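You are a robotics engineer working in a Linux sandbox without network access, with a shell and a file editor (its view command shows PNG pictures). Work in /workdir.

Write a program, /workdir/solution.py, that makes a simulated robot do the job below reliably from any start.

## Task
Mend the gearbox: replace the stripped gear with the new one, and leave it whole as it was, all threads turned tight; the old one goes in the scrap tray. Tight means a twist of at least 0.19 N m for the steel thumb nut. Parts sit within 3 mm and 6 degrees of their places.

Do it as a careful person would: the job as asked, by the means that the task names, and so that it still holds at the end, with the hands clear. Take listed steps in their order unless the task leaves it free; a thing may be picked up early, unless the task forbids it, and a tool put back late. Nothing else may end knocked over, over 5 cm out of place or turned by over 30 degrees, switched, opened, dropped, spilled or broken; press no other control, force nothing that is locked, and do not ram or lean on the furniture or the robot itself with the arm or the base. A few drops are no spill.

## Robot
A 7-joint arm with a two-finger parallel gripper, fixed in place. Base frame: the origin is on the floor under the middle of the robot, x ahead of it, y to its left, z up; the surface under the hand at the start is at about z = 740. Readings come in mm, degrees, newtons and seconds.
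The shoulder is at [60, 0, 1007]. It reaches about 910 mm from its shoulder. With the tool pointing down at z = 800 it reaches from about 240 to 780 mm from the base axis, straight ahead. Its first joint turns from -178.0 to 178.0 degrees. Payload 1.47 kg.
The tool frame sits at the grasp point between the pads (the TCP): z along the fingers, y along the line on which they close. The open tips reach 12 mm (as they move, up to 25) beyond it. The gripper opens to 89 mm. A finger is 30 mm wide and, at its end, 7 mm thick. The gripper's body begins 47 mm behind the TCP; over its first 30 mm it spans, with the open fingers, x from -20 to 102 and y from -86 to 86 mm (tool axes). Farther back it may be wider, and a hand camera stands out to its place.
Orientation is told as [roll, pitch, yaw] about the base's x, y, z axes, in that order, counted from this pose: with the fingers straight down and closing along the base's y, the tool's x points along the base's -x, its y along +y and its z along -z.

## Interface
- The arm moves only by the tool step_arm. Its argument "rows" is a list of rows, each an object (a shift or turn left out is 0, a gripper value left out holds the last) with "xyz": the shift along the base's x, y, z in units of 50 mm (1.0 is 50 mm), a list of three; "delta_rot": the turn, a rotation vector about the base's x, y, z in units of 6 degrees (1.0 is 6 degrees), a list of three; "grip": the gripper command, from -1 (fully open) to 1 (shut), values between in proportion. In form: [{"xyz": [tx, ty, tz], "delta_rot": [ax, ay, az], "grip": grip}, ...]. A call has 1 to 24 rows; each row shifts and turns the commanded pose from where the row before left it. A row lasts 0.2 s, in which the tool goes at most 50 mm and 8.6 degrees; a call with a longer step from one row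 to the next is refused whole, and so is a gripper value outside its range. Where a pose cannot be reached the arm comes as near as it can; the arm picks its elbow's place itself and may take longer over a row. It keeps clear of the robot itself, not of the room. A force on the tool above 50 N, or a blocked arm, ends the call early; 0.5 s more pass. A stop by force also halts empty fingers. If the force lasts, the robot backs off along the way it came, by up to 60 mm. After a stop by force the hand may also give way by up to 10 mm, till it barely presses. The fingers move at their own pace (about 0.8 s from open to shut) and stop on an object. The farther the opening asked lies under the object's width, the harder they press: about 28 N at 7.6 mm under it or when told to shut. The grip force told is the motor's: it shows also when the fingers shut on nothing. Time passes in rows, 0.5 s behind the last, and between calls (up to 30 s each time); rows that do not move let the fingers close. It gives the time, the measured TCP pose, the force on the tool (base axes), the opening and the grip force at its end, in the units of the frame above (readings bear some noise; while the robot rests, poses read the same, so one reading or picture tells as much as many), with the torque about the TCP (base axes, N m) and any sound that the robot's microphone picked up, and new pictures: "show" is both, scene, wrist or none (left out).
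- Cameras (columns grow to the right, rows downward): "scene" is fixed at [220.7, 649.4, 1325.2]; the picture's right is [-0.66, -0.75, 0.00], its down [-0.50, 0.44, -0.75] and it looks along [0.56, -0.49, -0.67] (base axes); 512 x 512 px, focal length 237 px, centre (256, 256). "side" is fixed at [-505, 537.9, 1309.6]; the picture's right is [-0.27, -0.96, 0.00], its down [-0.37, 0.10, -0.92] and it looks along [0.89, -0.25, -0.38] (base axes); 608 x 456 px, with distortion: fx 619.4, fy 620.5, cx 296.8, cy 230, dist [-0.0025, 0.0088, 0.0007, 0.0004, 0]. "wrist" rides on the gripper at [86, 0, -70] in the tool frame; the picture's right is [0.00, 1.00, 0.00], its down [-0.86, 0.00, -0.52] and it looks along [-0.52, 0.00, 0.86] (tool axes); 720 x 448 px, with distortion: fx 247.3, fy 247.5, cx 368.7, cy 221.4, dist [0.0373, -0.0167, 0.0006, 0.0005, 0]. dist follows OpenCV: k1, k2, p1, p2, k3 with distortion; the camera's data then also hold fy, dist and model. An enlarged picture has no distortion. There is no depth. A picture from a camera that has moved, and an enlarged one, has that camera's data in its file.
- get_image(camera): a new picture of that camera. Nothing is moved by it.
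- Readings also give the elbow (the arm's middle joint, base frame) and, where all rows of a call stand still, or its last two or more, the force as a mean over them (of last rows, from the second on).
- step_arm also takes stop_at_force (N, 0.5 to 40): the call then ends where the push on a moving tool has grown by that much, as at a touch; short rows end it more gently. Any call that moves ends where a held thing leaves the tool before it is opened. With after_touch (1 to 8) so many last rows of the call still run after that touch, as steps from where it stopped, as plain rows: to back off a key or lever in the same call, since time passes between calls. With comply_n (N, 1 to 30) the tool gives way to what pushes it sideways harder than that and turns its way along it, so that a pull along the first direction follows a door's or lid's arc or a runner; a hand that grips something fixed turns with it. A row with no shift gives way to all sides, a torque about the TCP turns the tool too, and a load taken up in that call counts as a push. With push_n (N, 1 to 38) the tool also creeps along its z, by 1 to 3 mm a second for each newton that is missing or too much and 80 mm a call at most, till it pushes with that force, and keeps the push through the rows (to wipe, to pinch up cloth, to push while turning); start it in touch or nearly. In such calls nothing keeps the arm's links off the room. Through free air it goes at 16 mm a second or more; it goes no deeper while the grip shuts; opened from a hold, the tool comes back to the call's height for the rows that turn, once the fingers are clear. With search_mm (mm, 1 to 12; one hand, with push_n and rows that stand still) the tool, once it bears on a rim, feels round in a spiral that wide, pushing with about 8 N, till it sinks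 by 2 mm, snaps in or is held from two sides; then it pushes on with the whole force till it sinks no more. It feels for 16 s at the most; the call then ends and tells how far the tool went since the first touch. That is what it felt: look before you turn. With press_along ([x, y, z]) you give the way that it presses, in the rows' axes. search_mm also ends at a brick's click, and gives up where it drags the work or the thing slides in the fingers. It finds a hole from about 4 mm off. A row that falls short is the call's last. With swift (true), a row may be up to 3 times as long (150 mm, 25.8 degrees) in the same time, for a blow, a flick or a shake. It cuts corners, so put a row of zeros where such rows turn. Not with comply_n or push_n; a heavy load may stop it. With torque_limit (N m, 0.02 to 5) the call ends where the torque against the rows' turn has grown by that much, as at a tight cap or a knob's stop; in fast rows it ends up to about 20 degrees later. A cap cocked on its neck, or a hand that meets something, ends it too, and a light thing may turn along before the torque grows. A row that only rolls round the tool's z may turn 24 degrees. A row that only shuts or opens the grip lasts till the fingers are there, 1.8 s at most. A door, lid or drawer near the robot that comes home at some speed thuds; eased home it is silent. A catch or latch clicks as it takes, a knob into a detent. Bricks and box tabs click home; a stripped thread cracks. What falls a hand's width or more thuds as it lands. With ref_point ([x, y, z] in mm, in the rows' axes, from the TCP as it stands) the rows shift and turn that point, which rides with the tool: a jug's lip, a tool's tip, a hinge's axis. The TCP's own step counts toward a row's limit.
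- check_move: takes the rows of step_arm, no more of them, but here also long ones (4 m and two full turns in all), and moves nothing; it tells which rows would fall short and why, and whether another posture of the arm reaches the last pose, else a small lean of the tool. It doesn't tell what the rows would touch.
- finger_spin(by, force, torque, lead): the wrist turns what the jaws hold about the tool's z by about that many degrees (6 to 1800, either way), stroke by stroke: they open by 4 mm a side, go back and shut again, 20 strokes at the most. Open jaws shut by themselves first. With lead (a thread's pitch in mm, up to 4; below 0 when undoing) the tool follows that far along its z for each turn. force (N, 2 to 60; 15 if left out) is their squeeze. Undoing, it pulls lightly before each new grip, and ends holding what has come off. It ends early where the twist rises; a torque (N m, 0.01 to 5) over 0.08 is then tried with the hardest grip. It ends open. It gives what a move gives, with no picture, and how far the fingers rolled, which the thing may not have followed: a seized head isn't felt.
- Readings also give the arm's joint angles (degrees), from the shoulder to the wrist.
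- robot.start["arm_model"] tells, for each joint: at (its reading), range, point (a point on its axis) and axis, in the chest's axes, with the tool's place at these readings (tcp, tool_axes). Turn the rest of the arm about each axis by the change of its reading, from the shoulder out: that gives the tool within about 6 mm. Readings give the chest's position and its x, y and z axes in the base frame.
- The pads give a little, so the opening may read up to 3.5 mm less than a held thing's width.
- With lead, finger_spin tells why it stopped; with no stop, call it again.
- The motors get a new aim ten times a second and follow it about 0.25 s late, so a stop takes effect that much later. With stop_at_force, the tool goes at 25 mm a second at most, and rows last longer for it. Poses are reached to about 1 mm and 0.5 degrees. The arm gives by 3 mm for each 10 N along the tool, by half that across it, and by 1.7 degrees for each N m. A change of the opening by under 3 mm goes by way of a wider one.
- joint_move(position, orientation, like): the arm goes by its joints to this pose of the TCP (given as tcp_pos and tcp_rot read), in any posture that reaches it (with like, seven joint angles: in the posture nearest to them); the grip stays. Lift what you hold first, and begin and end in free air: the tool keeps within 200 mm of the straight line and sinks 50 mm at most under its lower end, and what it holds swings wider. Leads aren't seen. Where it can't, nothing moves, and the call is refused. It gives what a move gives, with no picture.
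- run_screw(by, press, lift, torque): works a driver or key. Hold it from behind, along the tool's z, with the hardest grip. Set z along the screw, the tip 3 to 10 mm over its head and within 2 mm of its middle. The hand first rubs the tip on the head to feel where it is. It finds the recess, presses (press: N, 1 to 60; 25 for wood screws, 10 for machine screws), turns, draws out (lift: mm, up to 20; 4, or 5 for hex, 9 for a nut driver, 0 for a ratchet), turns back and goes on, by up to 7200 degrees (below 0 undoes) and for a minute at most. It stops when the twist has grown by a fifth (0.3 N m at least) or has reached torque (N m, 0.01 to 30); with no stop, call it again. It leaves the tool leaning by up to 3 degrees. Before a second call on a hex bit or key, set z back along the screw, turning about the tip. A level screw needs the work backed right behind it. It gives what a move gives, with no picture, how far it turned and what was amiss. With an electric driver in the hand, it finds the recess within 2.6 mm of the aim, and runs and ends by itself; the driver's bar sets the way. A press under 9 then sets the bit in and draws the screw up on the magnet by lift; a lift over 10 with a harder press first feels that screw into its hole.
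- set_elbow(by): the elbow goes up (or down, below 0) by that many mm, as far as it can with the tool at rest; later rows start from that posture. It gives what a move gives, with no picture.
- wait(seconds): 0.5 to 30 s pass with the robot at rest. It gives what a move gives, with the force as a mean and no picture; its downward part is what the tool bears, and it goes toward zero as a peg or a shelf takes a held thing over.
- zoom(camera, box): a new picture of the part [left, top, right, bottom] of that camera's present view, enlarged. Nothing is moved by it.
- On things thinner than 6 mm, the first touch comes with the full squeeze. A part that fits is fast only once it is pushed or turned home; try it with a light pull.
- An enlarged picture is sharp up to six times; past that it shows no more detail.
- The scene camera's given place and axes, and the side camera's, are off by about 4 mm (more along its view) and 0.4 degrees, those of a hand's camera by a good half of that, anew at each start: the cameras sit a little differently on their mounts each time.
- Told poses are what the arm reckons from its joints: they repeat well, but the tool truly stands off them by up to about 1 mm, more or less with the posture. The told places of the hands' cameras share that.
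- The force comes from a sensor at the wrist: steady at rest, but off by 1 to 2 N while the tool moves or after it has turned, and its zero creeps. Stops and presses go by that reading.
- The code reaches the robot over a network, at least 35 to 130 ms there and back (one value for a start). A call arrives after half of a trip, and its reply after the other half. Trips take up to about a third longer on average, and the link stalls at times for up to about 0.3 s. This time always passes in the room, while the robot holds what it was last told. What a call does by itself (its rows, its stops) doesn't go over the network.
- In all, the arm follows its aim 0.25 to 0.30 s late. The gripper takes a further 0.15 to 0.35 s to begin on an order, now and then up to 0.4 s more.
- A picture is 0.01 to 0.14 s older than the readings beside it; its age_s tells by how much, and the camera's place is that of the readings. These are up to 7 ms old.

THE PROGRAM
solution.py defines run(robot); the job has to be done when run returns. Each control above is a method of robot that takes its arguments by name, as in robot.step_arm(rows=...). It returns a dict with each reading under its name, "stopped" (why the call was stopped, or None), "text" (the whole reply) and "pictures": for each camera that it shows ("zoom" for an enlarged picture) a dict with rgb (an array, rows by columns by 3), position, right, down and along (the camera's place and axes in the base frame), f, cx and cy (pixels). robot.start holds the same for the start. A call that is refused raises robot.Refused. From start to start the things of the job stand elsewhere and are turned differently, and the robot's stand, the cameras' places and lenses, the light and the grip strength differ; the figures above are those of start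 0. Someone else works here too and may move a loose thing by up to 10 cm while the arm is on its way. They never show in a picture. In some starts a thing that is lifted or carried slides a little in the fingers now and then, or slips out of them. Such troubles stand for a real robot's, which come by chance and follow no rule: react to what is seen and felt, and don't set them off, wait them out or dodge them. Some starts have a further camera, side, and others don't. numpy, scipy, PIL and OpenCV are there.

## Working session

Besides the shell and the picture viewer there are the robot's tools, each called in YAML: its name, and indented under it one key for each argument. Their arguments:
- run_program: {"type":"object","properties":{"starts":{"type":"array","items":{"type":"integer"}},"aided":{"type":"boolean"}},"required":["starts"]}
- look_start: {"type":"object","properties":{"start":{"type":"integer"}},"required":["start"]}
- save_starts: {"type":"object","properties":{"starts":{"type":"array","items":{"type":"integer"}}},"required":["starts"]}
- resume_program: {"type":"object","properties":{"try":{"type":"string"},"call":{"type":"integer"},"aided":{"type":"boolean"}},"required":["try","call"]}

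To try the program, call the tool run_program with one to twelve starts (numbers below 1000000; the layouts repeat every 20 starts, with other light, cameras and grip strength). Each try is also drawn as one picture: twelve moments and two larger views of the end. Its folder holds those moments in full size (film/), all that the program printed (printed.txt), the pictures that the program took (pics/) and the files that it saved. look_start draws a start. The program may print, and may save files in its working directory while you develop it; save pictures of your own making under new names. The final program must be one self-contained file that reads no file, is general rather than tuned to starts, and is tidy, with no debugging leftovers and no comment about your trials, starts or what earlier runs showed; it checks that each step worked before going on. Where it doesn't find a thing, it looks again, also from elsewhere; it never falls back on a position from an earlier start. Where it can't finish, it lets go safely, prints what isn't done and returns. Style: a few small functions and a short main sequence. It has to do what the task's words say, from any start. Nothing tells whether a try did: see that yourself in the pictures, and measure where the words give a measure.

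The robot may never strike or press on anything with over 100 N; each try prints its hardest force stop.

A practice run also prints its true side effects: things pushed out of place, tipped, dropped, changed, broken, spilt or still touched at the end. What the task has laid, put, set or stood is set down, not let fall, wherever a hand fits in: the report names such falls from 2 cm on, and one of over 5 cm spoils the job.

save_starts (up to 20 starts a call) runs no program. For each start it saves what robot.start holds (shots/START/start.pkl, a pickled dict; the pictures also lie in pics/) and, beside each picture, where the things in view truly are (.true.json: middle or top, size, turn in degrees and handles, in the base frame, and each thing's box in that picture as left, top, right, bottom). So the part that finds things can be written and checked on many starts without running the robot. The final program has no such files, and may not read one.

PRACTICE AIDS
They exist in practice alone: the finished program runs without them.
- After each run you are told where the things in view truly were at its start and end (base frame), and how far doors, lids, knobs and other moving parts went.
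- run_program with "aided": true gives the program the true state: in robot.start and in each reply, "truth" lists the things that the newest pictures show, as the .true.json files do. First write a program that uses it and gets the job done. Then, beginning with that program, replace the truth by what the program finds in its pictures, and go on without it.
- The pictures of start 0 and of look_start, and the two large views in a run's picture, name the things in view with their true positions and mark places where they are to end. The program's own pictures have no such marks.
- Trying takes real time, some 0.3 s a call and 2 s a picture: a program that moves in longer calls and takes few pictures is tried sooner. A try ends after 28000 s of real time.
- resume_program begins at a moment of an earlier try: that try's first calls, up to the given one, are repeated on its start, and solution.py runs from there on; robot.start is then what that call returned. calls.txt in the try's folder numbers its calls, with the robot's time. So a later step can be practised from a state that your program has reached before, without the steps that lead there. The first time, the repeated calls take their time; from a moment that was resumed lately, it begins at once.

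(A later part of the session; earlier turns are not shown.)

```bash
cd /workdir && cat src/a_geom.py src/b_parts.py src/c_vision.py
```

```text
"""Replace the stripped gear of the gearbox.

The thumb nuts and the cover are taken off and parked on the mat, the old gear is laid in the scrap tray, the new one
is meshed in, and cover and nuts go back on. Parts are located by fitting their outlines to the hand camera's pictures.
Lengths are in mm, angles in degrees. A part's frame lies in the middle of its underside, with z up.
"""
from collections import namedtuple

import cv2
import numpy as np
from scipy.optimize import least_squares
from scipy.spatial.transform import Rotation

UP = np.array([0.0, 0.0, 1.0])


class Failed(Exception):
    """A step did not work."""


# ---------------------------------------------------------------- geometry

class Pose:
    """A rigid placement; `a @ b` chains poses or maps points."""

    def __init__(self, p=(0, 0, 0), R=np.eye(3)):
        self.p, self.R = np.array(p, float), np.array(R, float)

    def __matmul__(self, other):
        if isinstance(other, Pose):
            return Pose(self @ other.p, self.R @ other.R)
        return np.asarray(other, float) @ self.R.T + self.p

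    def inv(self):
        return Pose(-self.p @ self.R, self.R.T)

    def moved(self, shift, turn=(0, 0, 0)):
        """Shifted along, and turned about its own origin round, the base axes."""
        return Pose(self.p + shift, rotation(turn) @ self.R)

    def spun(self, angle):
        """Turned about its own z."""
        return Pose(self.p, self.R @ rotation(UP * angle))

    def at_height(self, z):
        return Pose([*self.p[:2], z], self.R)

    @property
    def yaw(self):
        return bearing(self.R[:, 0])

    @property
    def tilt(self):
        return np.degrees(np.arccos(np.clip(self.R[2, 2], -1, 1)))


def rotation(vector):
    return Rotation.from_rotvec(np.array(vector, float), degrees=True).as_matrix()


def turn_between(a, b):
    return Rotation.from_matrix(b.R @ a.R.T).as_rotvec(degrees=True)


def slant(a, b):
    """The angle between the z axes of two poses."""
    return (a.inv() @ b).tilt


def upright(p, yaw=0.0):
    return Pose(p, rotation(UP * yaw))


def wrap(angle, period=360):
    return (angle + period / 2) % period - period / 2


def bearing(v):
    return np.degrees(np.arctan2(v[1], v[0]))


def polar(radius, angle, z=0.0):
    a = np.radians(angle)
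    return np.stack(np.broadcast_arrays(radius * np.cos(a), radius * np.sin(a), z), -1).astype(float)


def apart(a, b):
    """Level distance between two points."""
    return np.hypot(a[0] - b[0], a[1] - b[1])


# An outline is an array of short straight edges, each given by its two ends.

def joined(*outlines):
    return np.concatenate(outlines)


def polygon(corners, step):
    edges = []
    for a, b in zip(corners, np.roll(corners, -1, 0)):
        line = np.linspace(a, b, max(1, round(np.linalg.norm(b - a) / step)) + 1)
        edges += zip(line, line[1:])
    return np.array(edges)


def circle(radius, z, count=24):
    return polygon(polar(radius, np.arange(count) * 360 / count, z), np.inf)


def rectangle(length, width, z, step):
    return polygon(np.array([[1, 1, 1], [-1, 1, 1], [-1, -1, 1], [1, -1, 1]]) * [length / 2, width / 2, z], step)


def toothed(count, profile, z, step):
    """A wheel's rim from the (radius, angle) corners of one tooth."""
    return polygon(np.array([polar(r, a + i * 360 / count, z) for i in range(count) for r, a in profile]), step)
# ---------------------------------------------------------------- the parts

def gear_rim(count, z=8):
    flank = [(count + rise, np.degrees(half / (count + rise))) for rise, half in ((-2.3, 1.57), (-0.44, 1.6), (1.86, 0.65))]
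    return toothed(count, [(r, -a) for r, a in flank] + flank[::-1], z, 2.5)


def knurls(radius, z):
    """Half of a thumb nut's rim."""
    rim = toothed(24, [(radius, 0), (radius - 0.5, 7.5)], z, np.inf)
    return rim[rim[..., 0].mean(1) > 2]


# The gearbox's frame is that of its cover when fitted.
STUDS = [Pose([x, 0, 4]) for x in (-69, 69)]
PINION_SEAT, GEAR_SEAT, WHEEL_SEAT = (Pose([x, 0, -18]) for x in (-44, -11.5, 33))
BOX_HEIGHT, RIB_HEIGHT, STUD_HEIGHT = 55, 18, 7
PITCH, THREAD_LENGTH = 1.0, 6.0
MAT_SIZE, MAT_THICKNESS = (560, 245), 11

GEAR_BORE, NUT_BORE, STUD_TOP = circle(2.7, 17, 20), circle(3.25, 14), circle(2.05, STUD_HEIGHT)
HUB = joined(circle(7.1, 17), GEAR_BORE)
NUT_RIMS = joined(NUT_BORE, knurls(12, 14), knurls(12.5, 5.5) * [-1, 1, 1])
PLATE, RIB = rectangle(160, 54, 4, 5), rectangle(56, 14, RIB_HEIGHT, 5)
HOUSING = joined(rectangle(160, 54, -18, 5), rectangle(184, 78, -47, 5))
CLOSED_BOX = joined(PLATE, *(stud @ circle(12, 14) for stud in STUDS))
OPEN_BOX = joined(PINION_SEAT @ HUB, WHEEL_SEAT @ HUB, *(stud @ STUD_TOP[::2] for stud in STUDS))

# outline: its edges as seen from above, about `top` over its underside; size: length and width; period: the turn after
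# which it looks the same; grip: its width between the pads; tips: the finger tips' height on it. Round parts also have
# drums (radius, bottom, top), the wide one first, and the further edges that show from below.
Kind = namedtuple("Kind", "outline top size period grip tips drums below", defaults=[None] * 4)
GEAR = Kind(joined(gear_rim(20), HUB), 17, (44, 44), 18, 14.2, 9, [(21, 0, 8), (7.1, 8, 17)],
            joined(gear_rim(20, 0), circle(2.7, 0, 20)))
NUT = Kind(joined(circle(11.75, 14, 36), NUT_BORE), 14, (25, 25), 1, 24.3, 2.5, [(12.2, 5, 14), (7, 0, 5)],
           joined(circle(11.75, 5, 36), circle(6.8, 0), circle(3.25, 0)))
COVER = Kind(joined(PLATE, *(stud @ circle(3.7, 0, 16) for stud in STUDS)), 4, (160, 54), 180, 14.1, 6)
TRAY = Kind(joined(rectangle(100, 85, 28, 5), rectangle(94, 79, 28, 5)), 28, (100, 85), 180)


def waist(kind):
    """The middle of a round part's wide drum."""
    return np.mean(kind.drums[0][1:]) * UP


def showing(kind, eye):
    """The edges of a round part that show from a point in its own frame."""
    sides = [polar(radius, bearing(eye) + side, [z, z + 1]) for radius, bottom, top in kind.drums
             for side in (-90, 90) for z in np.arange(bottom + 0.5, top - 1, 1.5)]
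    edges = joined(kind.outline, kind.below, sides)
    x, y, z = (edges.mean(1) + np.arange(1.5, 40, 1.5)[:, None, None] * eye / np.linalg.norm(eye)).T
    hidden = sum((np.hypot(x, y) < radius - 0.4) & (bottom < z) & (z < top) for radius, bottom, top in kind.drums)
    return edges[~hidden.any(1)]


class Part:
    """A loose thing and the pose in which it was last seen, or near which it was lost."""

    def __init__(self, name, kind):
        self.name, self.kind, self.pose, self.lost = name, kind, None, False
# ---------------------------------------------------------------- seeing

FAINT = 0.03


def camera_pose(picture):
    return Pose(picture["position"], np.column_stack([picture[k] for k in ("right", "down", "along")]))


def pixels(picture, camera, points):
    """Where points show in a picture; those behind the camera or far aside land outside of it."""
    x, y, z = np.moveaxis(camera.inv() @ points, -1, 0)
    x, y = x / np.maximum(z, 1), y / np.maximum(z, 1)
    k1, k2, p1, p2, k3 = picture.get("dist", np.zeros(5))
    r2 = np.minimum(x * x + y * y, 3.2)
    gain = 1 + r2 * (k1 + r2 * (k2 + r2 * k3))
    x, y = x * gain + 2 * p1 * x * y + p2 * (r2 + 2 * x * x), y * gain + 2 * p2 * x * y + p1 * (r2 + 2 * y * y)
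    return np.stack([picture["cx"] + picture["f"] * x, picture["cy"] + picture.get("fy", picture["f"]) * y], -1)


def blank(mask, uv):
    cv2.fillConvexPoly(mask, cv2.convexHull(np.clip(uv, -9999, 9999).reshape(-1, 2).astype(np.int32)), 0)


class TopView:
    """A picture redrawn on a level square round `centre`: columns run along x, rows along y, `res` mm apart."""

    def __init__(self, picture, centre, half, res):
        camera = picture.get("camera") or camera_pose(picture)
        self.eye, self.res, self.corner = camera.p, res, np.array(centre, float) - [half, half, 0]
        ticks = np.arange(0, 2 * half, res)
        self.grid = self.corner + np.stack([*np.meshgrid(ticks, ticks), np.zeros((len(ticks),) * 2)], -1)
        uv = np.clip(pixels(picture, camera, self.grid), -9, 9999).astype(np.float32)
        rgb = picture["rgb"].astype(np.float32)
        self.seen = cv2.remap(picture.get("free", np.ones(rgb.shape[:2], np.uint8)), uv, None, cv2.INTER_NEAREST)
        self.rgb = cv2.remap(rgb, uv, None, cv2.INTER_LINEAR, borderMode=cv2.BORDER_REPLICATE)

    def project(self, points):
        rays = points - self.eye
        return (self.eye - self.corner + rays * (self.corner[2] - self.eye[2]) / rays[..., 2:])[..., :2] / self.res

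    def trace(self, edges):
        """The middles and unit normals of edges as they show here."""
        ends = self.project(edges)
        normal = (ends[:, 1] - ends[:, 0])[:, ::-1] * [1, -1]
        return ends.mean(1), normal / (np.linalg.norm(normal, axis=1, keepdims=True) + 1e-9)

    def gradients(self, blur):
        """Per pixel: the colour gradient's direction at double angle (two values) and its squared size."""
        smooth, level = (cv2.GaussianBlur(self.rgb, (0, 0), sigma) for sigma in (blur, 10))
        gy, gx = np.gradient(smooth, axis=(0, 1)) / (level + 15) * blur
        field = np.stack([gx * gx - gy * gy, 2 * gx * gy, gx * gx + gy * gy], -1).sum(2)
        return field * cv2.erode(self.seen, np.ones((5, 5), np.uint8))[..., None]

    def directions(self, blur):
        """Edge directions, weighted alike for all but the faintest edges."""
        field = self.gradients(blur)
        return field[..., :2] / (field[..., 2:] + FAINT ** 2)


def sample(image, uv):
    return cv2.remap(image, np.clip(uv, -9, 9999).astype(np.float32), None, cv2.INTER_LINEAR)


def doubled(normal):
    return np.stack([normal[:, 0] ** 2 - normal[:, 1] ** 2, 2 * normal[:, 0] * normal[:, 1]], -1).astype(np.float32)


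def search(view, outline, guesses, reach, blur=1.5):
    """Slide each guessed pose up to `reach` along the level; return the one that fits best and its score (0..1)."""
    n = int(reach / view.res)
    pad = 2 * n + 1
    field = view.directions(blur)
    a, b = (np.pad(field[..., k], pad) for k in (0, 1))
    best = None, -np.inf
    for pose in guesses:
        uv, normal = view.trace(pose @ outline)
        starts = np.clip(np.rint(uv).astype(int) + pad - n, 0, len(a) - pad)
        score = np.zeros((pad, pad), np.float32)
        for (u, v), (c, s) in zip(starts, doubled(normal) / len(uv)):
            score += c * a[v:v + pad, u:u + pad] + s * b[v:v + pad, u:u + pad]
        if score.max() > best[1]:
            v, u = np.unravel_index(score.argmax(), score.shape)
            scale = view.res * (view.eye - (pose @ outline).mean((0, 1)))[2] / (view.eye - view.corner)[2]
            best = pose.moved([(u - n) * scale, (v - n) * scale, 0]), score.max()
    return best


def nearest_edges(view, field, edges, reach):
    """For each outline edge: its normal, and the place and weight of the best picture edge within `reach` pixels."""
    uv, normal = view.trace(edges)
    steps = np.arange(-reach, reach + 0.1, 0.5)
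    values = sample(field, uv[:, None] + steps[:, None] * normal[:, None])
    strength = np.sqrt(np.maximum(0, (values[..., :2] * doubled(normal)[:, None]).sum(-1)))
    peaks = (strength[:, 1:-1] >= strength[:, 2:]) & (strength[:, 1:-1] > strength[:, :-2])
    merit = peaks * np.sqrt(strength[:, 1:-1]) * np.exp(-(steps[1:-1] / reach) ** 2)
    rows, k = np.arange(len(uv)), merit.argmax(1) + 1
    left, top, right = (strength[rows, k + i] for i in (-1, 0, 1))
    offset = steps[k] + 0.25 * np.clip((right - left) / np.maximum(2 * top - left - right, 1e-6), -1, 1)
    return normal, uv + offset[:, None] * normal, peaks.any(1) * top ** 2 / (top ** 2 + FAINT ** 2)


def agreement(view, field, edges):
    """How well the picture bears out an outline (up to 1), leaving aside up to half of it where it is hidden."""
    uv, normal = view.trace(edges)
    shown = max(sample(view.seen, uv[None]).sum(), len(uv) / 2)
    return (sample(field, uv[None])[0] * doubled(normal)).sum() / shown


def refine(view, outline, pose, slack, reaches=(6, 4, 3, 2, 2, 2)):
    """Fit a pose to the view's edges and score it. `slack` tells how freely it may shift along and turn about its axes."""
    field, slack, x = view.gradients(1.0), np.array(slack, float), np.zeros(6)

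    def placed(x):
        return pose @ Pose(x[:3] * slack[:3], rotation(x[3:] * slack[3:]))

    for reach in reaches:
        normal, target, trust = nearest_edges(view, field, placed(x) @ outline, reach)
        miss, *varied = [((view.trace(placed(y) @ outline)[0] - target) * normal).sum(1) for y in (x, *(x + np.eye(6) / 100))]
        slope, step = 100 * (varied - miss), np.zeros(6)
        for _ in range(5):
            weight = trust / (1 + ((miss + step @ slope) * 3 / reach) ** 2) ** 2
            step = np.linalg.solve(slope * weight @ slope.T + np.eye(6), -slope * weight @ miss - x)
        x += step
    return placed(x), agreement(view, view.directions(1.0), placed(x) @ outline)


def best_fit(fits):
    return max(fits, key=lambda fit: fit[1])


def spun(pose, period, step=2.5):
    """The pose in all its turns about its own axis."""
    return [pose.spun(wrap(angle, period)) for angle in np.arange(0, period, step)]


def leaned(pose, most, step):
    """The pose tipped every way by up to `most`."""
    return [pose] + [pose.moved(0, polar(lean, way)) for lean in np.arange(step, most + 1, step)
                     for way in np.arange(0, 360, 60 * step / lean)]


def part_view(picture, kind, pose, reach):
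    return TopView(picture, pose @ (kind.top * UP), reach + 0.75 * kind.size[0], max(0.2, kind.size[0] / 300))


def tipped_gear(view, guess, reach):
    """A rough pose for a gear that may lie aslant: find its bore, then try all leans about that."""
    bore, field = search(view, GEAR_BORE, [guess], reach, 2)[0] @ (GEAR.top * UP), view.directions(2.5)
    sight = (bore - view.eye) / (view.eye - bore)[2]
    guesses = [pose @ Pose(-GEAR.top * UP) for depth in (-5, 0, 5, 10) for way in leaned(Pose(bore + depth * sight), 40, 8)
               for pose in spun(way, GEAR.period, 3)]
    return max(guesses, key=lambda pose: agreement(view, field, pose @ GEAR.outline))


def tipped_plate(picture, kind, guess, reach):
    """A rough pose for the cover or the tray that may lie aslant, found in ever finer steps."""
    pose = upright(guess.p)
    for res, turns, lean, rise in ((2, 180, 45, 16), (1, 10, 14, 12), (0.5, 5, 5, 4)):
        view = TopView(picture, pose @ (kind.top * UP), reach + 0.75 * kind.size[0], res)
        guesses = [way.moved(z * UP) for turned in spun(pose, turns, 2 * res) for way in leaned(turned, lean, 4.5 * res)
                   for z in np.arange(-rise, rise + 1, 4 * res)]
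        pose, reach = search(view, kind.outline[::2], guesses, reach, 1.2)[0], 7 * res
    return pose


def search_tumbled(view, kind, middles, reach, step):
    """Like `search`, for a round part that lies any way up, with its waist at the height of one of the middles."""
    sight, fits = Rotation.align_vectors([view.eye - middles[0]], [UP])[0].as_matrix(), []
    for tip in np.linspace(0, 180, round(180 / step) + 1):
        tipped = Pose(R=rotation([0, tip, 0])) @ Pose(-waist(kind))
        ways = [way @ tipped for middle in middles
                for way in spun(Pose(middle, sight), 360, step / max(np.sin(np.radians(tip)), 0.01))]
        guesses = [pose for way in ways for pose in spun(way, kind.period, 4.5)]
        fits.append(search(view, showing(kind, ways[0].inv() @ view.eye), guesses, reach))
    return sorted(fits, key=lambda fit: -fit[1])


def fit_tumbled(picture, kind, guess, reach):
    """The pose and score of a round part that lies any way up."""
    middle = guess @ waist(kind)
    view, fits = TopView(picture, middle, reach + kind.size[0], 0.5), []
    for pose, _ in search_tumbled(view, kind, [middle + z * UP for z in (0, -9, 9, 18)], reach, 300 / kind.size[0])[:3]:
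        for res in (0.4, 0.2):
            close = TopView(picture, pose @ waist(kind), kind.size[0], res)
            pose, score = refine(close, showing(kind, pose.inv() @ view.eye), pose, [4, 4, 4, 6, 6, 4])
        fits.append((pose, score))
    return best_fit(fits)


def fit_knurls(picture, rough, slack):
    """A closer fit of a nut, by the rims whose bevels don't show: the far upper and the near lower one."""
    view = TopView(picture, rough @ (NUT.top * UP), 28, 0.12)
    away = rough.spun(bearing((rough.p - view.eye) @ rough.R))
    pose, score = refine(view, NUT_RIMS, search(view, NUT_RIMS, spun(away, 15, 1.5), 1, 2.5)[0], slack)
    return pose.spun(-(rough.inv() @ pose).yaw), score


def fit_loose(picture, kind, guess, reach):
    """The pose and score of a part that lies within `reach` of the guess, at any height and lean."""
    view, slack = part_view(picture, kind, guess, reach), [3, 3, 5, 5, 5, 5]
    fit = refine(view, kind.outline, search(view, kind.outline, spun(guess, kind.period), reach, 2)[0], slack)
    if kind is NUT and fit[1] > 0.4:
        return fit_knurls(picture, fit[0], slack)
    if kind is not NUT and fit[1] < 0.68:
        rough = tipped_gear(view, guess, reach) if kind is GEAR else tipped_plate(picture, kind, guess, reach)
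        return best_fit([fit, refine(view, kind.outline, rough, slack)])
    return fit


def fit_held(picture, kind, expected):
    """The pose and score of a part between the pads, which leave it free to slide and swing in their plane only."""
    view, top = part_view(picture, kind, expected, 12), Pose(kind.top * UP)
    fits, slack = [], [3, 1, 3, 0, 3, 2]
    for sag in range(0, 12, 2):
        swung = [pose for swing in range(-18, 19, 3) for pose in
                 spun(expected @ top.moved(-sag * UP, [0, swing, 0]) @ top.inv(), GEAR.period if kind is GEAR else 1, 3)]
        fits.append(search(view, kind.outline, swung, 6, 2))
    rough = [pose for pose, _ in sorted(fits, key=lambda fit: -fit[1])[:3]]
    if kind is NUT:
        return best_fit(fit_knurls(picture, pose, slack) for pose in rough)
    return best_fit(refine(view, kind.outline, pose, slack, (4, 3, 2, 2)) for pose in rough)


def scan(picture, kind, near):
    """The likeliest pose of an upright part within 130 mm of a place: on the mat, beside it, or up on the gearbox."""
    fits = []
    for rise in (-MAT_THICKNESS, 0, 18, 37, BOX_HEIGHT):
        guess = upright(near.p + rise * UP, near.yaw)
        view = TopView(picture, guess @ (kind.top * UP), 130 + kind.size[0] / 2, 0.4 + kind.size[0] / 200)
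        fits.append(search(view, kind.outline, spun(guess, kind.period, 3), 130))
    log('scan', [(f[0].p, round(float(f[1]), 2)) for f in fits]); keep('scan', [picture, near])
    return best_fit(fits)


def fit_exactly(picture, kind, guess, reach):
    """The pose of a part that has the guess's height and lean."""
    view = part_view(picture, kind, guess, reach)
    pose, _ = search(view, kind.outline, spun(guess, min(kind.period, 18), 1.5), reach, 2)
    edges, turn = (NUT_BORE, 0) if kind is NUT else (kind.outline, 3)
    return refine(view, edges, pose, [2, 2, 0, 0, 0, turn], (4, 3, 2, 2))[0]


def fit_box(pictures, outline, near):
    """A rough pose and score of the gearbox, from pictures that were taken high over a place near it."""
    fits = []
    for picture in pictures:
        view = TopView(picture, near, 260, 1.5)
        pose, _ = search(view, outline, spun(Pose(near), 360, 2), 150)
        fits.append(refine(view, outline, pose, [3, 3, 5, 0, 0, 3], (3, 2, 2)))
    return best_fit(fits)


def fit_open_box(picture, guess, reach):
    """The open gearbox's pose, its score, and the pose in which the middle gear meshes with both of its neighbours."""
    view = TopView(picture, guess.p, 80 + reach, 0.25)
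    ways = [pose for way in (guess, guess.spun(180)) for pose in spun(way, 12, 0.75)]
    box, score = refine(view, OPEN_BOX, search(view, OPEN_BOX, ways, reach, 2)[0], [2, 2, 0, 0, 0, 2], (3, 2, 2))
    phases = []
    for teeth, seat in ((24, WHEEL_SEAT), (12, PINION_SEAT)):
        gear, _ = search(view, gear_rim(teeth), spun(box @ seat, 360 / teeth, 1), 1)
        gear, _ = refine(view, gear_rim(teeth), gear, [0.3, 0.3, 0, 0, 0, 3], (3, 2, 2))
        phases.append(GEAR.period / 2 - wrap(gear.yaw - box.yaw) * teeth / 20)
    log('phases', np.array(phases), score, box.p - guess.p, wrap(box.yaw - guess.yaw, 180))
    return box, score, box @ GEAR_SEAT.spun(phases[0] + wrap(phases[1] - phases[0], GEAR.period) / 2)
```

```bash
cd /workdir && cat src/d_find.py src/e_hand.py
```

```text
# ---------------------------------------------------------------- the bench as a whole

BENCH = 750
SHOULDER = np.array([60.0, 0.0, 1007.0])
REACH = 715
MAP_RES = 3
CAMERA_PRINT = np.array([[-105, 0, 0], [-85, 20, 0], [-85, -20, 0], [-50, 0, 0], [0, 55, 0], [0, -55, 0]])


def disc(diameter):
    return cv2.getStructuringElement(cv2.MORPH_ELLIPSE, (int(diameter / MAP_RES) | 1,) * 2)


def smoothed(image, mm):
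    return cv2.GaussianBlur(image.astype(np.float32), (0, 0), mm / MAP_RES)


def stands_out(image, size):
    """How much a map exceeds its surroundings in patches narrower than `size`."""
    return cv2.morphologyEx(image.astype(np.float32), cv2.MORPH_TOPHAT, disc(size))


def logs(view):
    return np.moveaxis(np.log(cv2.GaussianBlur(view.rgb, (0, 0), 0.8) + 15), 2, 0)


def best_places(grid, score, count, spacing, reach):
    score = np.where(np.linalg.norm((grid - SHOULDER)[..., :2], axis=2) < reach, score, 0)
    places = []
    while len(places) < count and score.max() > 0:
        places.append(grid.reshape(-1, 3)[score.argmax()])
        score[np.linalg.norm(grid - places[-1], axis=2) < spacing] = 0
    return places


def gearbox_hints(pictures):
    """Places where the pictures show a dark grey or red thing of the gearbox's size on a brown ground."""
    views = [TopView(picture, [*SHOULDER[:2], BENCH + 40], 780, MAP_RES) for picture in pictures]
    score = 0
    for view in views:
        r, g, b = logs(view)
        dark = np.minimum(stands_out(-g, 170), 2 * stands_out(b - g, 170))
        score = score + smoothed(np.minimum(dark, 0.6) * (b - r < 0.3) * view.seen, 25)
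    return best_places(views[0].grid, score / (1 + sum(view.seen for view in views)), 3, 200, REACH)


class Bench:
    """A map of the bench from several pictures: where the mat lies, and where things stand."""

    def __init__(self, pictures, centre):
        views = [TopView(picture, centre, 480, MAP_RES) for picture in pictures]
        self.grid, self.z = views[0].grid, centre[2]
        colours = np.ma.median(np.ma.array([logs(v) for v in views], mask=[[v.seen == 0] * 3 for v in views]), 0)
        ring = abs(np.linalg.norm(self.grid - centre, axis=2) - 120) < 20
        r, g, b = (colours - np.ma.median(colours[:, ring], 1)[:, None, None]).filled(0)
        self.grey, self.orange = b - r, np.minimum((r - b) / 2, g - b)
        taken = (self.grey > 0.13) | (self.orange > 0.14) | (r - g > 0.2) | colours.mask[0]
        self.taken = cv2.morphologyEx(taken.astype(np.uint8), cv2.MORPH_CLOSE, disc(12))
        self.bare = (self.taken == 0) & (g > -0.35)
        self.mat = self.find_mat(centre)
        self.open_air = self.clearance(cv2.morphologyEx(self.taken * (self.mat == 0), cv2.MORPH_OPEN, disc(55)))

    def cells(self, points):
        return np.clip(np.rint((points - self.grid[0, 0])[..., :2] / MAP_RES), 0, len(self.grid) - 1).astype(np.int32)

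    def area(self, points, margin=0):
        """The mask of the convex hull of some points."""
        mask = np.zeros(self.grid.shape[:2], np.uint8)
        cv2.fillConvexPoly(mask, cv2.convexHull(self.cells(points).reshape(-1, 2)), 1)
        return cv2.dilate(mask, disc(2 * margin))

    def find_mat(self, centre):
        """The mat is the rectangle round `centre` that is greyer inside its edge than the wood is outside."""
        grey = np.clip(self.grey, -0.3, 0.03)
        step = np.clip(grey - smoothed(grey, 9), -0.03, 0.03) * cv2.erode(self.bare.astype(np.uint8), disc(15))
        fits = []
        for yaw in np.arange(0, 180, 1.5):
            shape = self.area(upright(centre, yaw) @ rectangle(*MAT_SIZE, 0, np.inf))
            score = cv2.filter2D(step.astype(np.float32), -1, shape - smoothed(shape, 6)) * cv2.erode(shape, disc(70))
            fits.append((score.max(), upright(self.grid.reshape(-1, 3)[score.argmax()], yaw)))
        return self.area(max(fits, key=lambda fit: fit[0])[1] @ rectangle(*MAT_SIZE, 0, np.inf))

    def spots(self, width, count):
        """Places where something grey or white, about `width` across, lies on the mat or the wood."""
        inner, outer = disc(0.8 * width), disc(width + 50)
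        score = cv2.filter2D(np.clip(self.grey / 0.2, 0, 1), -1, inner / inner.sum()) ** 2
        score *= cv2.filter2D(self.bare.astype(float), -1, outer / outer.sum())
        return best_places(self.grid, score * (score > 0.15), count, width, REACH + 150)

    def trays(self):
        """The middles of orange patches of about the tray's size."""
        mask = cv2.morphologyEx((self.orange > 0.14).astype(np.uint8), cv2.MORPH_CLOSE, disc(50))
        _, _, stats, middles = cv2.connectedComponentsWithStats(cv2.morphologyEx(mask, cv2.MORPH_OPEN, disc(60)))
        sizes = abs(np.log(stats[:, cv2.CC_STAT_AREA] * MAP_RES ** 2 / np.prod(TRAY.size)))
        return [self.grid[0, 0] + [*middles[i] * MAP_RES, 0] for i in sizes.argsort()[:3] if sizes[i] < 1]

    def hints(self, kind):
        return [Pose(p) for p in (self.trays() if kind is TRAY else self.spots(kind.size[1], 5))]

    def clearance(self, blocked):
        """A map of the distance from the blocked cells, negative inside of them."""
        outside, inside = (cv2.distanceTransform(mask.astype(np.uint8), cv2.DIST_L2, 5) for mask in (blocked == 0, blocked > 0))
        return (outside - inside) * MAP_RES

    def least(self, values, points):
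        """For each set of points, the least of a map's values under it."""
        cells = self.cells(points)
        return values[cells[..., 1], cells[..., 0]].min(-1)

    def ease(self, pose, wrist):
        """How well a pose suits the hand: clear of tall things, in reach, and near to its present wrist angle."""
        angle, sideways = wrist_angle(pose), turn_between(Pose(), pose.inv() @ within_reach(pose))[0]
        return (min(self.least(self.open_air, pose @ CAMERA_PRINT), 30) - 0.03 * abs(angle - wrist)
                - 3 * max(abs(angle) - 150, 0) - abs(sideways) - 60 * pose.R[2, 0])

    def free_place(self, size, start, parts):
        """A pose for the hand, near its pose `start`, to lay down a part of this size on the mat, clear of other parts."""
        blocked = self.taken | (self.mat == 0)
        for part in parts:
            blocked |= self.area(part.pose @ part.kind.outline)
        clear = self.clearance(blocked)
        footprint = np.concatenate([rectangle(size[0] + 5, width, 0, 14)[:, 0] for width in (20, 60)])
        places = self.grid[::3, ::3][self.mat[::3, ::3] > 0]
        radius = np.linalg.norm((places - SHOULDER)[:, :2], axis=1)
        effort = 0.03 * np.linalg.norm((places - start.p)[:, :2], axis=1) + 0.3 * abs(radius - np.clip(radius, 300, 660))
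        options = []
        for turn in range(-90, 91, 10):
            R = rotation(UP * (start.yaw + turn))
            wrist = wrap(azimuth(places) - 180 - start.yaw - turn)
            room = self.least(clear, places[:, None] + footprint @ R.T)
            score = (np.minimum(room, 25) + 3 * np.minimum(room, 6) - effort - 0.02 * abs(turn) - np.maximum(abs(wrist) - 145, 0)
                     + 0.4 * np.minimum(self.least(self.open_air, places[:, None] + CAMERA_PRINT @ R.T), 30))
            options.append((Pose(places[score.argmax()], R), score.max()))
        log('place', best_fit(options)[0].p, best_fit(options)[1])
        return best_fit(options)[0]
# ---------------------------------------------------------------- the hand

WRIST_HEIGHT, WRIST_OFFSET, ARM_LENGTH = 247, 76, 643
SHUT, OPEN = 0, 60
TIPS = 25.0


def azimuth(p):
    return bearing((p - SHOULDER).T)


def wrist_angle(pose):
    """The last joint's angle at a pose of the hand, with the elbow up."""
    return wrap(azimuth(pose.p) - 180 - pose.yaw)


def with_wrist(p, angle):
    return upright(p, azimuth(np.array(p)) - 180 - angle)


def lean_of(pose):
    return turn_between(upright(pose.p, pose.yaw), pose)


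def overreach(pose):
    """By how much the wrist would lie beyond the arm's length."""
    back = np.cross(pose.R[:, 2], polar(WRIST_OFFSET, azimuth(pose.p) + 90))
    return np.linalg.norm(pose @ (UP * WRIST_HEIGHT) + back - SHOULDER) - ARM_LENGTH


def within_reach(pose):
    """The pose, or if that is too far, the same place of the pads with the hand leaning back."""
    pads, leaned = pose @ (-20 * UP), pose
    for angle in range(1, 41):
        if overreach(leaned) > 0:
            leaned = Pose(pads, rotation(polar(angle, azimuth(pose.p) - 90)) @ pose.R) @ Pose(20 * UP)
    return leaned


def in_the_way(points, opening):
    """How many of the points, given from between the finger tips, lie in the path of the fingers as they come down."""
    x, y, z = points.T
    return np.sum((z > -2) & (abs(x) < 19) & (abs(y) < opening / 2 + 11 + 0.7 * np.maximum(z - 12, 0)))


def row(shift=(0, 0, 0), turn=(0, 0, 0)):
    return {"xyz": [float(v) / 50 for v in shift], "delta_rot": [float(v) / 6 for v in turn]}


def grip_row(opening):
    return {"grip": float(np.clip(1 - opening / 44.4, -1, 1))}


def even_rows(count, shift, turn=(0, 0, 0)):
    """A move in even rows, each a whole number of the arm's 0.1 mm steps."""
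    count = max(1, int(np.ceil(count)))
    return [row(step, np.divide(turn, count)) for step in np.diff(np.linspace(0, shift, count + 1).round(1), axis=0)]


def roll_rows(angle, rise=0.0, step=23.9):
    """Rows that turn the upright hand anticlockwise, as seen from above."""
    return even_rows(abs(angle) / step, UP * rise, UP * angle)


def hand_mask(picture, mount, opening):
    """1 for the pixels that the hand leaves free."""
    free = np.ones(picture["rgb"].shape[:2], np.uint8)
    inner, tip = opening / 2 - 0.5, -np.interp(opening, [25, 43, 60, 89], [TIPS, 24, 21, 12]) - 0.5
    pad = [(x, inner + y, tip + z) for x in (-15.5, 15.5) for y in (0, 9) for z in (0, 45)]
    link = [(x, y, z) for x in (-15.5, 15.5) for y, z in ((inner, tip + 15), (inner + 13, tip + 15), (inner, 47), (90, 47))]
    body = [(x, y, 45) for x in (-30, 20) for y in (0, 70)]
    for corners in (pad, link, body):
        for side in (1, -1):
            blank(free, pixels(picture, mount, np.multiply(corners, [1, side, 1])))
    return free


class Hand:
    """The gripper. Its frame lies in the TCP, with z up, y along the jaws' travel and the camera on the side of -x."""

    def __init__(self, robot):
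        self.robot, self.now = robot, robot.start
        self.aim = self.pose
        self.lens = robot.start["pictures"]["wrist"]
        self.mount = self.pose.inv() @ camera_pose(self.lens)
        self.mount_error = Pose()

    @property
    def pose(self):
        return Pose(self.now["tcp_pos"], Rotation.from_euler("xyz", self.now["tcp_rot"], degrees=True).as_matrix())

    @property
    def opening(self):
        return self.now["gripper_width"]

    @property
    def twist(self):
        return self.now["moment"][2]

    @property
    def wrist(self):
        joint = self.now["joint angles"][6]
        return joint + wrap(wrist_angle(self.aim) - joint)

    def send(self, rows, **options):
        """Run rows and keep track of the commanded pose. Tells whether they were stopped."""
        for first in range(0, len(rows), 24):
            self.now = self.robot.step_arm(rows=rows[first:first + 24], **options)
            for done in rows[first:first + 24]:
                done = {**row(), **done}
                self.aim = self.aim.moved(np.multiply(done["xyz"], 50), np.multiply(done["delta_rot"], 6))
            astray = np.linalg.norm(self.pose.p - self.aim.p) > 5 or np.linalg.norm(turn_between(self.aim, self.pose)) > 2
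            if not self.now["stopped"] and (astray or np.linalg.norm(self.pose.p - self.aim.p) > 1.2): log('off', self.pose.p - self.aim.p, turn_between(self.aim, self.pose))
            if self.now["stopped"] or astray or "push_n" in options:
                self.aim = self.pose
            if self.now["stopped"]:
                return True
        return False

    def path(self, goals, pace):
        """Rows through the goals, turning the way that keeps the wrist off its end stop."""
        rows, here, wrist = [], self.aim, self.wrist
        for goal in goals:
            spin = wrap(azimuth(goal.p) - azimuth(here.p)) + wrist - wrist_angle(goal)
            shift, lean, sway = goal.p - here.p, lean_of(here), lean_of(goal) - lean_of(here)
            rate = 23.9 if np.allclose([shift, lean, sway], 0, atol=1e-6) else 8
            count = int(np.ceil(max(np.linalg.norm(shift) / pace, (abs(spin) + np.linalg.norm(sway)) / rate, 1)))
            poses = [upright(here.p, here.yaw + spin * t).moved(shift * t, lean + sway * t) for t in np.linspace(0, 1, count + 1)]
            rows += [row(b.p.round(1) - a.p.round(1), turn_between(a, b)) for a, b in zip(poses, poses[1:])]
            here, wrist = goal, wrist_angle(goal)
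        return rows

    def move(self, *goals, opening=None, pace=35):
        rows = self.path(goals, pace)
        if opening is not None:
            rows[0].update(grip_row(opening))
        if self.send(rows + [row()]) or np.linalg.norm(self.pose.p - goals[-1].p) > 6:
            raise Failed("a move was cut short")

    def feel(self, shift, force=4, pace=1.5):
        """Move gently until something resists; tells whether it did."""
        return self.send(even_rows(np.linalg.norm(shift) / pace, shift), stop_at_force=force)

    def grip(self, opening):
        self.send([grip_row(opening)])

    def raise_elbow(self, goal):
        """Go to a free, upright pose in the plain posture, with the elbow up."""
        like = [float(azimuth(goal.p)), 0, 0, 105, 0, 75, float(wrist_angle(goal))]
        goal = Pose(goal.p.round(1), goal.R)
        self.now = self.robot.joint_move(position=goal.p.tolist(), orientation=[0, 0, float(goal.yaw)], like=like)
        self.aim = goal if np.linalg.norm(self.pose.p - goal.p) < 3 else self.pose

    def annotate(self, picture):
        """Add the camera's corrected pose and the part of the picture that the hand leaves free."""
        return dict(picture, camera=camera_pose(picture) @ self.mount_error,
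                    free=hand_mask(picture, self.mount @ self.mount_error, self.opening))

    def look(self, points=None, margin=0):
        """A picture from the hand's camera, enlarged to the given points and a margin round them."""
        if points is None:
            return self.annotate(self.robot.get_image(camera="wrist")["pictures"]["wrist"])
        points = np.reshape(points, (-1, 1, 3)) + polar(margin, np.arange(0, 360, 45))
        size = np.array(self.lens["rgb"].shape[1::-1])
        uv = np.clip(pixels(self.lens, self.pose @ self.mount @ self.mount_error, points).reshape(-1, 2), 0, size)
        half = np.maximum(np.ptp(uv, axis=0) / 2, size / 12)
        middle = np.clip((uv.max(0) + uv.min(0)) / 2, half, size - half)
        box = np.rint([middle - half, middle + half]).astype(int).ravel().tolist()
        return self.annotate(self.robot.zoom(camera="wrist", box=box)["pictures"]["zoom"])

    def look_round(self, points=None, margin=0):
        """Four pictures, a quarter turn of the wrist apart."""
        pictures, turn = [self.look(points, margin)], np.sign(self.wrist) * 90
        for _ in range(3):
            self.send(roll_rows(turn) + [row()])
            pictures.append(self.look(points, margin))
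        return pictures
```

```bash
cd /workdir && cat src/f_job.py
```

```text
# ---------------------------------------------------------------- finding, taking and laying down parts

SEEN = 0.55
CLEARANCE = 66
OVERVIEW_HEIGHT = 300


def sits(part, seat, height=1.5):
    return apart(part.pose.p, seat.p) < 2.5 and abs(part.pose.p[2] - seat.p[2]) < height and part.pose.tilt < 4


class Job:
    """What is known of the gearbox and its parts, and the ways of handling a part."""

    def __init__(self, robot):
        self.hand = Hand(robot)
        self.box = self.bench = self.gear_seat = None
        self.held = self.grasp = None
        self.nuts = [Part("thumb nut", NUT) for _ in STUDS]
        self.cover, self.tray = Part("cover", COVER), Part("scrap tray", TRAY)
        self.old, self.new = Part("stripped gear", GEAR), Part("new gear", GEAR)

    def above(self, pose, extra=0):
        """The hand's pose over a place, high enough to carry a part across the gearbox."""
        return within_reach(upright([*pose.p[:2], self.box.p[2] + CLEARANCE + extra], pose.yaw))

    def go(self, goal, opening=None):
        """Up, across and down to the goal. The wrist makes its wide turns over the gearbox, where there is room."""
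        hand, stops = self.hand, []
        if abs(wrist_angle(goal) - hand.wrist) > 35:
            stops = [self.above(with_wrist(self.box.p, np.clip(angle, -170, 170))) for angle in (hand.wrist, wrist_angle(goal))]
        if stops or apart(hand.aim.p, goal.p) > 8:
            up, over = self.above(hand.aim), self.above(goal)
            stops = [up] * int(up.p[2] > hand.aim.p[2] + 2) + stops + [over] * int(over.p[2] > goal.p[2] + 2)
        hand.move(*stops, goal, opening=opening)

    def overview(self, place):
        """Pictures all round from high over a place."""
        self.hand.raise_elbow(with_wrist([*place[:2], BENCH + OVERVIEW_HEIGHT], np.copysign(135, self.hand.wrist)))
        if not self.held:
            self.hand.grip(44)
        return self.hand.look_round()

    def survey_bench(self):
        """Map the bench anew. If the gearbox has moved, so has all that is on it."""
        self.go(self.above(with_wrist(self.box.p, np.clip(self.hand.wrist, -170, 170)), 110))
        pictures, closed = self.overview(self.box.p), sits(self.cover, self.box)
        box, score = fit_box(pictures[1::2], LID if closed else BOX_EDGES, self.box.p)
        log('refind', box.p - self.box.p, wrap(box.yaw - self.box.yaw, 180), score); keep('refind', [pictures, self.box])
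        if score > 0.4:
            shift = Pose(box.p).at_height(self.box.p[2]).spun(self.box.yaw + wrap(box.yaw - self.box.yaw, 180)) @ self.box.inv()
            for part in (self.cover, *self.nuts):
                if closed and part.pose.p[2] > self.box.p[2] - 2:
                    part.pose = shift @ part.pose
            self.box = shift @ self.box
        self.bench = Bench(pictures, self.box @ (-BOX_HEIGHT * UP))

    def easiest(self, poses):
        return max(poses, key=lambda pose: self.bench.ease(pose, self.hand.wrist))

    def facing(self, part, pose):
        """The part's pose, turned the way in which the hand grips it best."""
        if part.kind is COVER:
            return pose if abs(wrist_angle(pose)) < 160 else pose.spun(180)
        edges = [self.box @ BOX_EDGES, self.cover.pose @ RIB] + [other.pose @ other.kind.outline for other in self.others(part)]
        points, ways = np.concatenate(edges)[:, 0], spun(pose, 360, 15)
        clashes = [in_the_way((way @ Pose(part.kind.tips * UP)).inv() @ points, part.kind.grip + 11) for way in ways]
        return self.easiest([way for way, count in zip(ways, clashes) if count == min(clashes)])

    def others(self, part):
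        return [other for other in (*self.nuts, self.cover, self.old, self.new, self.tray) if other is not part and other.pose]

    def look_for(self, part, place, margin):
        """A picture of a place, in which the part's look-alikes are blanked."""
        picture = self.hand.look(place, margin)
        for other in self.others(part):
            if other.kind is part.kind:
                blank(picture["free"], pixels(picture, picture["camera"], other.pose @ (other.kind.outline * [1.2, 1.2, 1])))
        return picture

    def sees(self, part, guess, reach=25):
        """Whether the part shows near the guess from where the hand is; if so, its pose is noted."""
        kind = part.kind
        picture = self.look_for(part, guess @ (kind.top * UP), kind.size[0] / 2 + reach)
        pose, score = fit_loose(picture, kind, guess, reach)
        log('sees', part.name, pose.p, pose.p - guess.p, 'tilt', pose.tilt, 'score', score); keep('sees', [part.name, picture, guess, reach, pose, score])
        if score < SEEN:
            return False
        for level in [self.bench.z] + [self.box.p[2]] * (kind is COVER):
            if pose.tilt < 3.5 and -5.5 < pose.p[2] - level < 2.5:
                pose = fit_exactly(picture, kind, upright([*pose.p[:2], level], pose.yaw), 3)
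        part.pose, part.lost = pose, False
        return True

    def guesses(self, part):
        """Where a part may be: where it was, anywhere round that, or anywhere on the bench."""
        if part.pose:
            yield part.pose
            for wrist in (-60, 60):
                self.go(self.above(with_wrist(part.pose.p, wrist), 110), None if self.held else OPEN)
                guess, score = scan(self.look_for(part, part.pose.p, 150), part.kind, part.pose.at_height(self.bench.z))
                if score > 0.3:
                    yield guess
        else:
            yield from self.bench.hints(part.kind)[:1]
        self.survey_bench()
        yield from self.bench.hints(part.kind)

    def locate(self, part):
        """Find a part, and leave the hand over it."""
        for guess in self.guesses(part):
            if self.held:
                self.go(self.above(self.easiest(spun(guess, 360, 15)) @ Pose([45, 0, 0]), 45))
            else:
                self.go(self.above(self.facing(part, guess)), OPEN)
            if self.sees(part, guess):
                return part.pose
        raise Failed(f"the {part.name} cannot be found")

    def holds(self, part):
        return abs(self.hand.opening - part.kind.grip) < 4

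    def reach_for(self, part, pose):
        """Bring the open jaws round a part, with the hand turned as `pose` is."""
        hand, kind = self.hand, part.kind
        goal = within_reach(pose @ Pose((kind.tips + TIPS) * UP))
        goal = goal.moved(pose.R[:, 2] * 0.2 * slant(goal, pose))
        self.go(goal.moved(pose.R[:, 2] * 22), kind.grip + 11)
        if hand.feel(goal.p - hand.aim.p, 5, 3.5) and np.linalg.norm(hand.pose.p - goal.p) > 2.5:
            raise Failed(f"something is in the way of the {part.name}")

    def pick(self, part):
        """Grip and lift a part that has just been seen."""
        hand, pose = self.hand, part.pose
        self.reach_for(part, self.facing(part, pose if pose.tilt > 3 else upright(pose.p, pose.yaw)))
        hand.grip(SHUT)
        if not self.holds(part):
            raise Failed(f"the grip on the {part.name} missed")
        grasp = hand.pose.inv() @ pose
        self.held, self.grasp = part, grasp.spun(wrap(grasp.yaw, part.kind.period) - grasp.yaw)
        if hand.feel(20 * UP, 10, 3):
            raise Failed(f"the {part.name} did not come up")

    def notice_loss(self):
        """If the fingers have shut, what they held lies somewhere below."""
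        if self.held and self.hand.opening < 5:
            print(f"The {self.held.name} has slipped out of the fingers.")
            pose = self.hand.pose @ self.grasp
            self.held.pose, self.held.lost, self.held = upright([*pose.p[:2], self.bench.z], pose.yaw), True, None

    def check_grasp(self):
        """See how the held part sits in the fingers now; tells whether that could be made out."""
        self.notice_loss()
        if not self.held:
            raise Failed("the hand is empty")
        hand, kind, expected = self.hand, self.held.kind, self.hand.pose @ self.grasp
        picture = hand.look(expected @ kind.outline, 12)
        pose, score = fit_held(picture, kind, expected)
        log('grasp', self.held.name, expected.inv() @ pose.p, 'slant', slant(pose, expected), 'score', score); keep('grasp', [self.held.name, picture, expected, 10, pose, score])
        if score < SEEN:
            return False
        if slant(pose, expected) < 1.5 and abs(pose.p[2] - expected.p[2]) < 1.2:
            pose = fit_exactly(picture, kind, Pose([*pose.p[:2], expected.p[2]], expected.R), 1.5)
        self.grasp = hand.pose.inv() @ pose
        log('  ->', self.grasp.p, self.grasp.yaw)
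        return True

    def carrying(self, pose, yaw, period):
        """The hand's pose, as near to `yaw` as turning by whole periods allows, that has the held part at `pose`."""
        turn = wrap(yaw - (pose @ self.grasp.inv()).yaw)
        return pose.spun(period * round(turn / period)) @ self.grasp.inv()

    def lower(self, goal, beyond=4):
        """Let the hand down until it touches, and tell how far it then is above the goal."""
        hand = self.hand
        fall = hand.aim.p[2] - goal.p[2]
        if not (fall > 22 and hand.feel((6 - fall) * UP, 4, 4)):
            hand.feel((goal.p[2] - beyond - hand.aim.p[2]) * UP)
        log('lower', hand.pose.p - goal.p)
        if hand.opening < 5:
            raise Failed("the hand is empty")
        return hand.pose.p[2] - goal.p[2]

    def release(self):
        """Let go of the held part, draw back, and see where it stays."""
        hand, part = self.hand, self.held
        part.pose = hand.pose @ self.grasp
        hand.grip(hand.opening + 10)
        self.held = None
        hand.move(hand.aim.moved(20 * UP), pace=15)
        self.go(self.above(hand.aim), OPEN)
        if not self.sees(part, part.pose):
            self.locate(part)

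    def lay(self, place, leeway):
        """Set the held part down at a place whose height is known to within `leeway`; tells whether it was free."""
        period = 360 if self.held.kind is COVER else 1
        self.go(self.carrying(place, place.yaw, period).moved(36 * UP))
        if not self.check_grasp():
            leeway += 20
        goal = self.carrying(place, place.yaw, period)
        if slant(goal, self.hand.aim) > 1:
            self.hand.move(goal.moved(36 * UP))
        if abs(self.lower(goal, leeway + 3)) > leeway:
            return False
        self.release()
        return True

    def park(self):
        """Set the held part down on a free piece of the mat."""
        part = self.held
        for _ in range(4):
            place = self.bench.free_place(part.kind.size, self.hand.aim, self.others(part))
            if self.lay(place, 3):
                return
            self.bench.taken |= self.bench.area(place @ part.kind.outline)
        raise Failed(f"there is no room for the {part.name}")

    def handy(self, pose):
        """Whether a part lies flat on the mat, where the upright hand can get at it."""
        return pose.tilt < 1 and abs(pose.p[2] - self.bench.z) < 1 and overreach(pose.moved(35 * UP)) <= 0

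    def put_on_mat(self, part):
        if self.held:
            self.park()
        if (part.lost or not self.handy(part.pose)) and not self.handy(self.locate(part)):
            self.pick(part)
            self.park()

    def fetch(self, part):
        """Take a part squarely in hand."""
        self.locate(part)
        self.put_on_mat(part)
        self.pick(part)

    def insert(self, seat, yaw, period, depth):
        """Bring the held part down on the pins of its seat, which are `depth` high; tell how far it stays above it."""
        hand, overhang = self.hand, 70 * (self.held.kind is COVER)
        self.go(self.carrying(seat, yaw, period) @ Pose([-overhang, 0, depth + 18]))
        if not self.check_grasp() or self.grasp.tilt > (3 if self.held.kind is NUT else 10):
            raise Failed(f"the {self.held.name} sits askew in the fingers")
        goal = self.carrying(seat, yaw, period)
        hand.move(goal.moved((depth + 9) * UP), goal.moved((depth + 4) * UP), pace=20)
        if self.lower(goal) > depth - 2 and self.held.kind is not NUT:
            hand.send([row()] * 3, push_n=6, search_mm=3)
            log('search', hand.pose.p - goal.p)
        return goal
```

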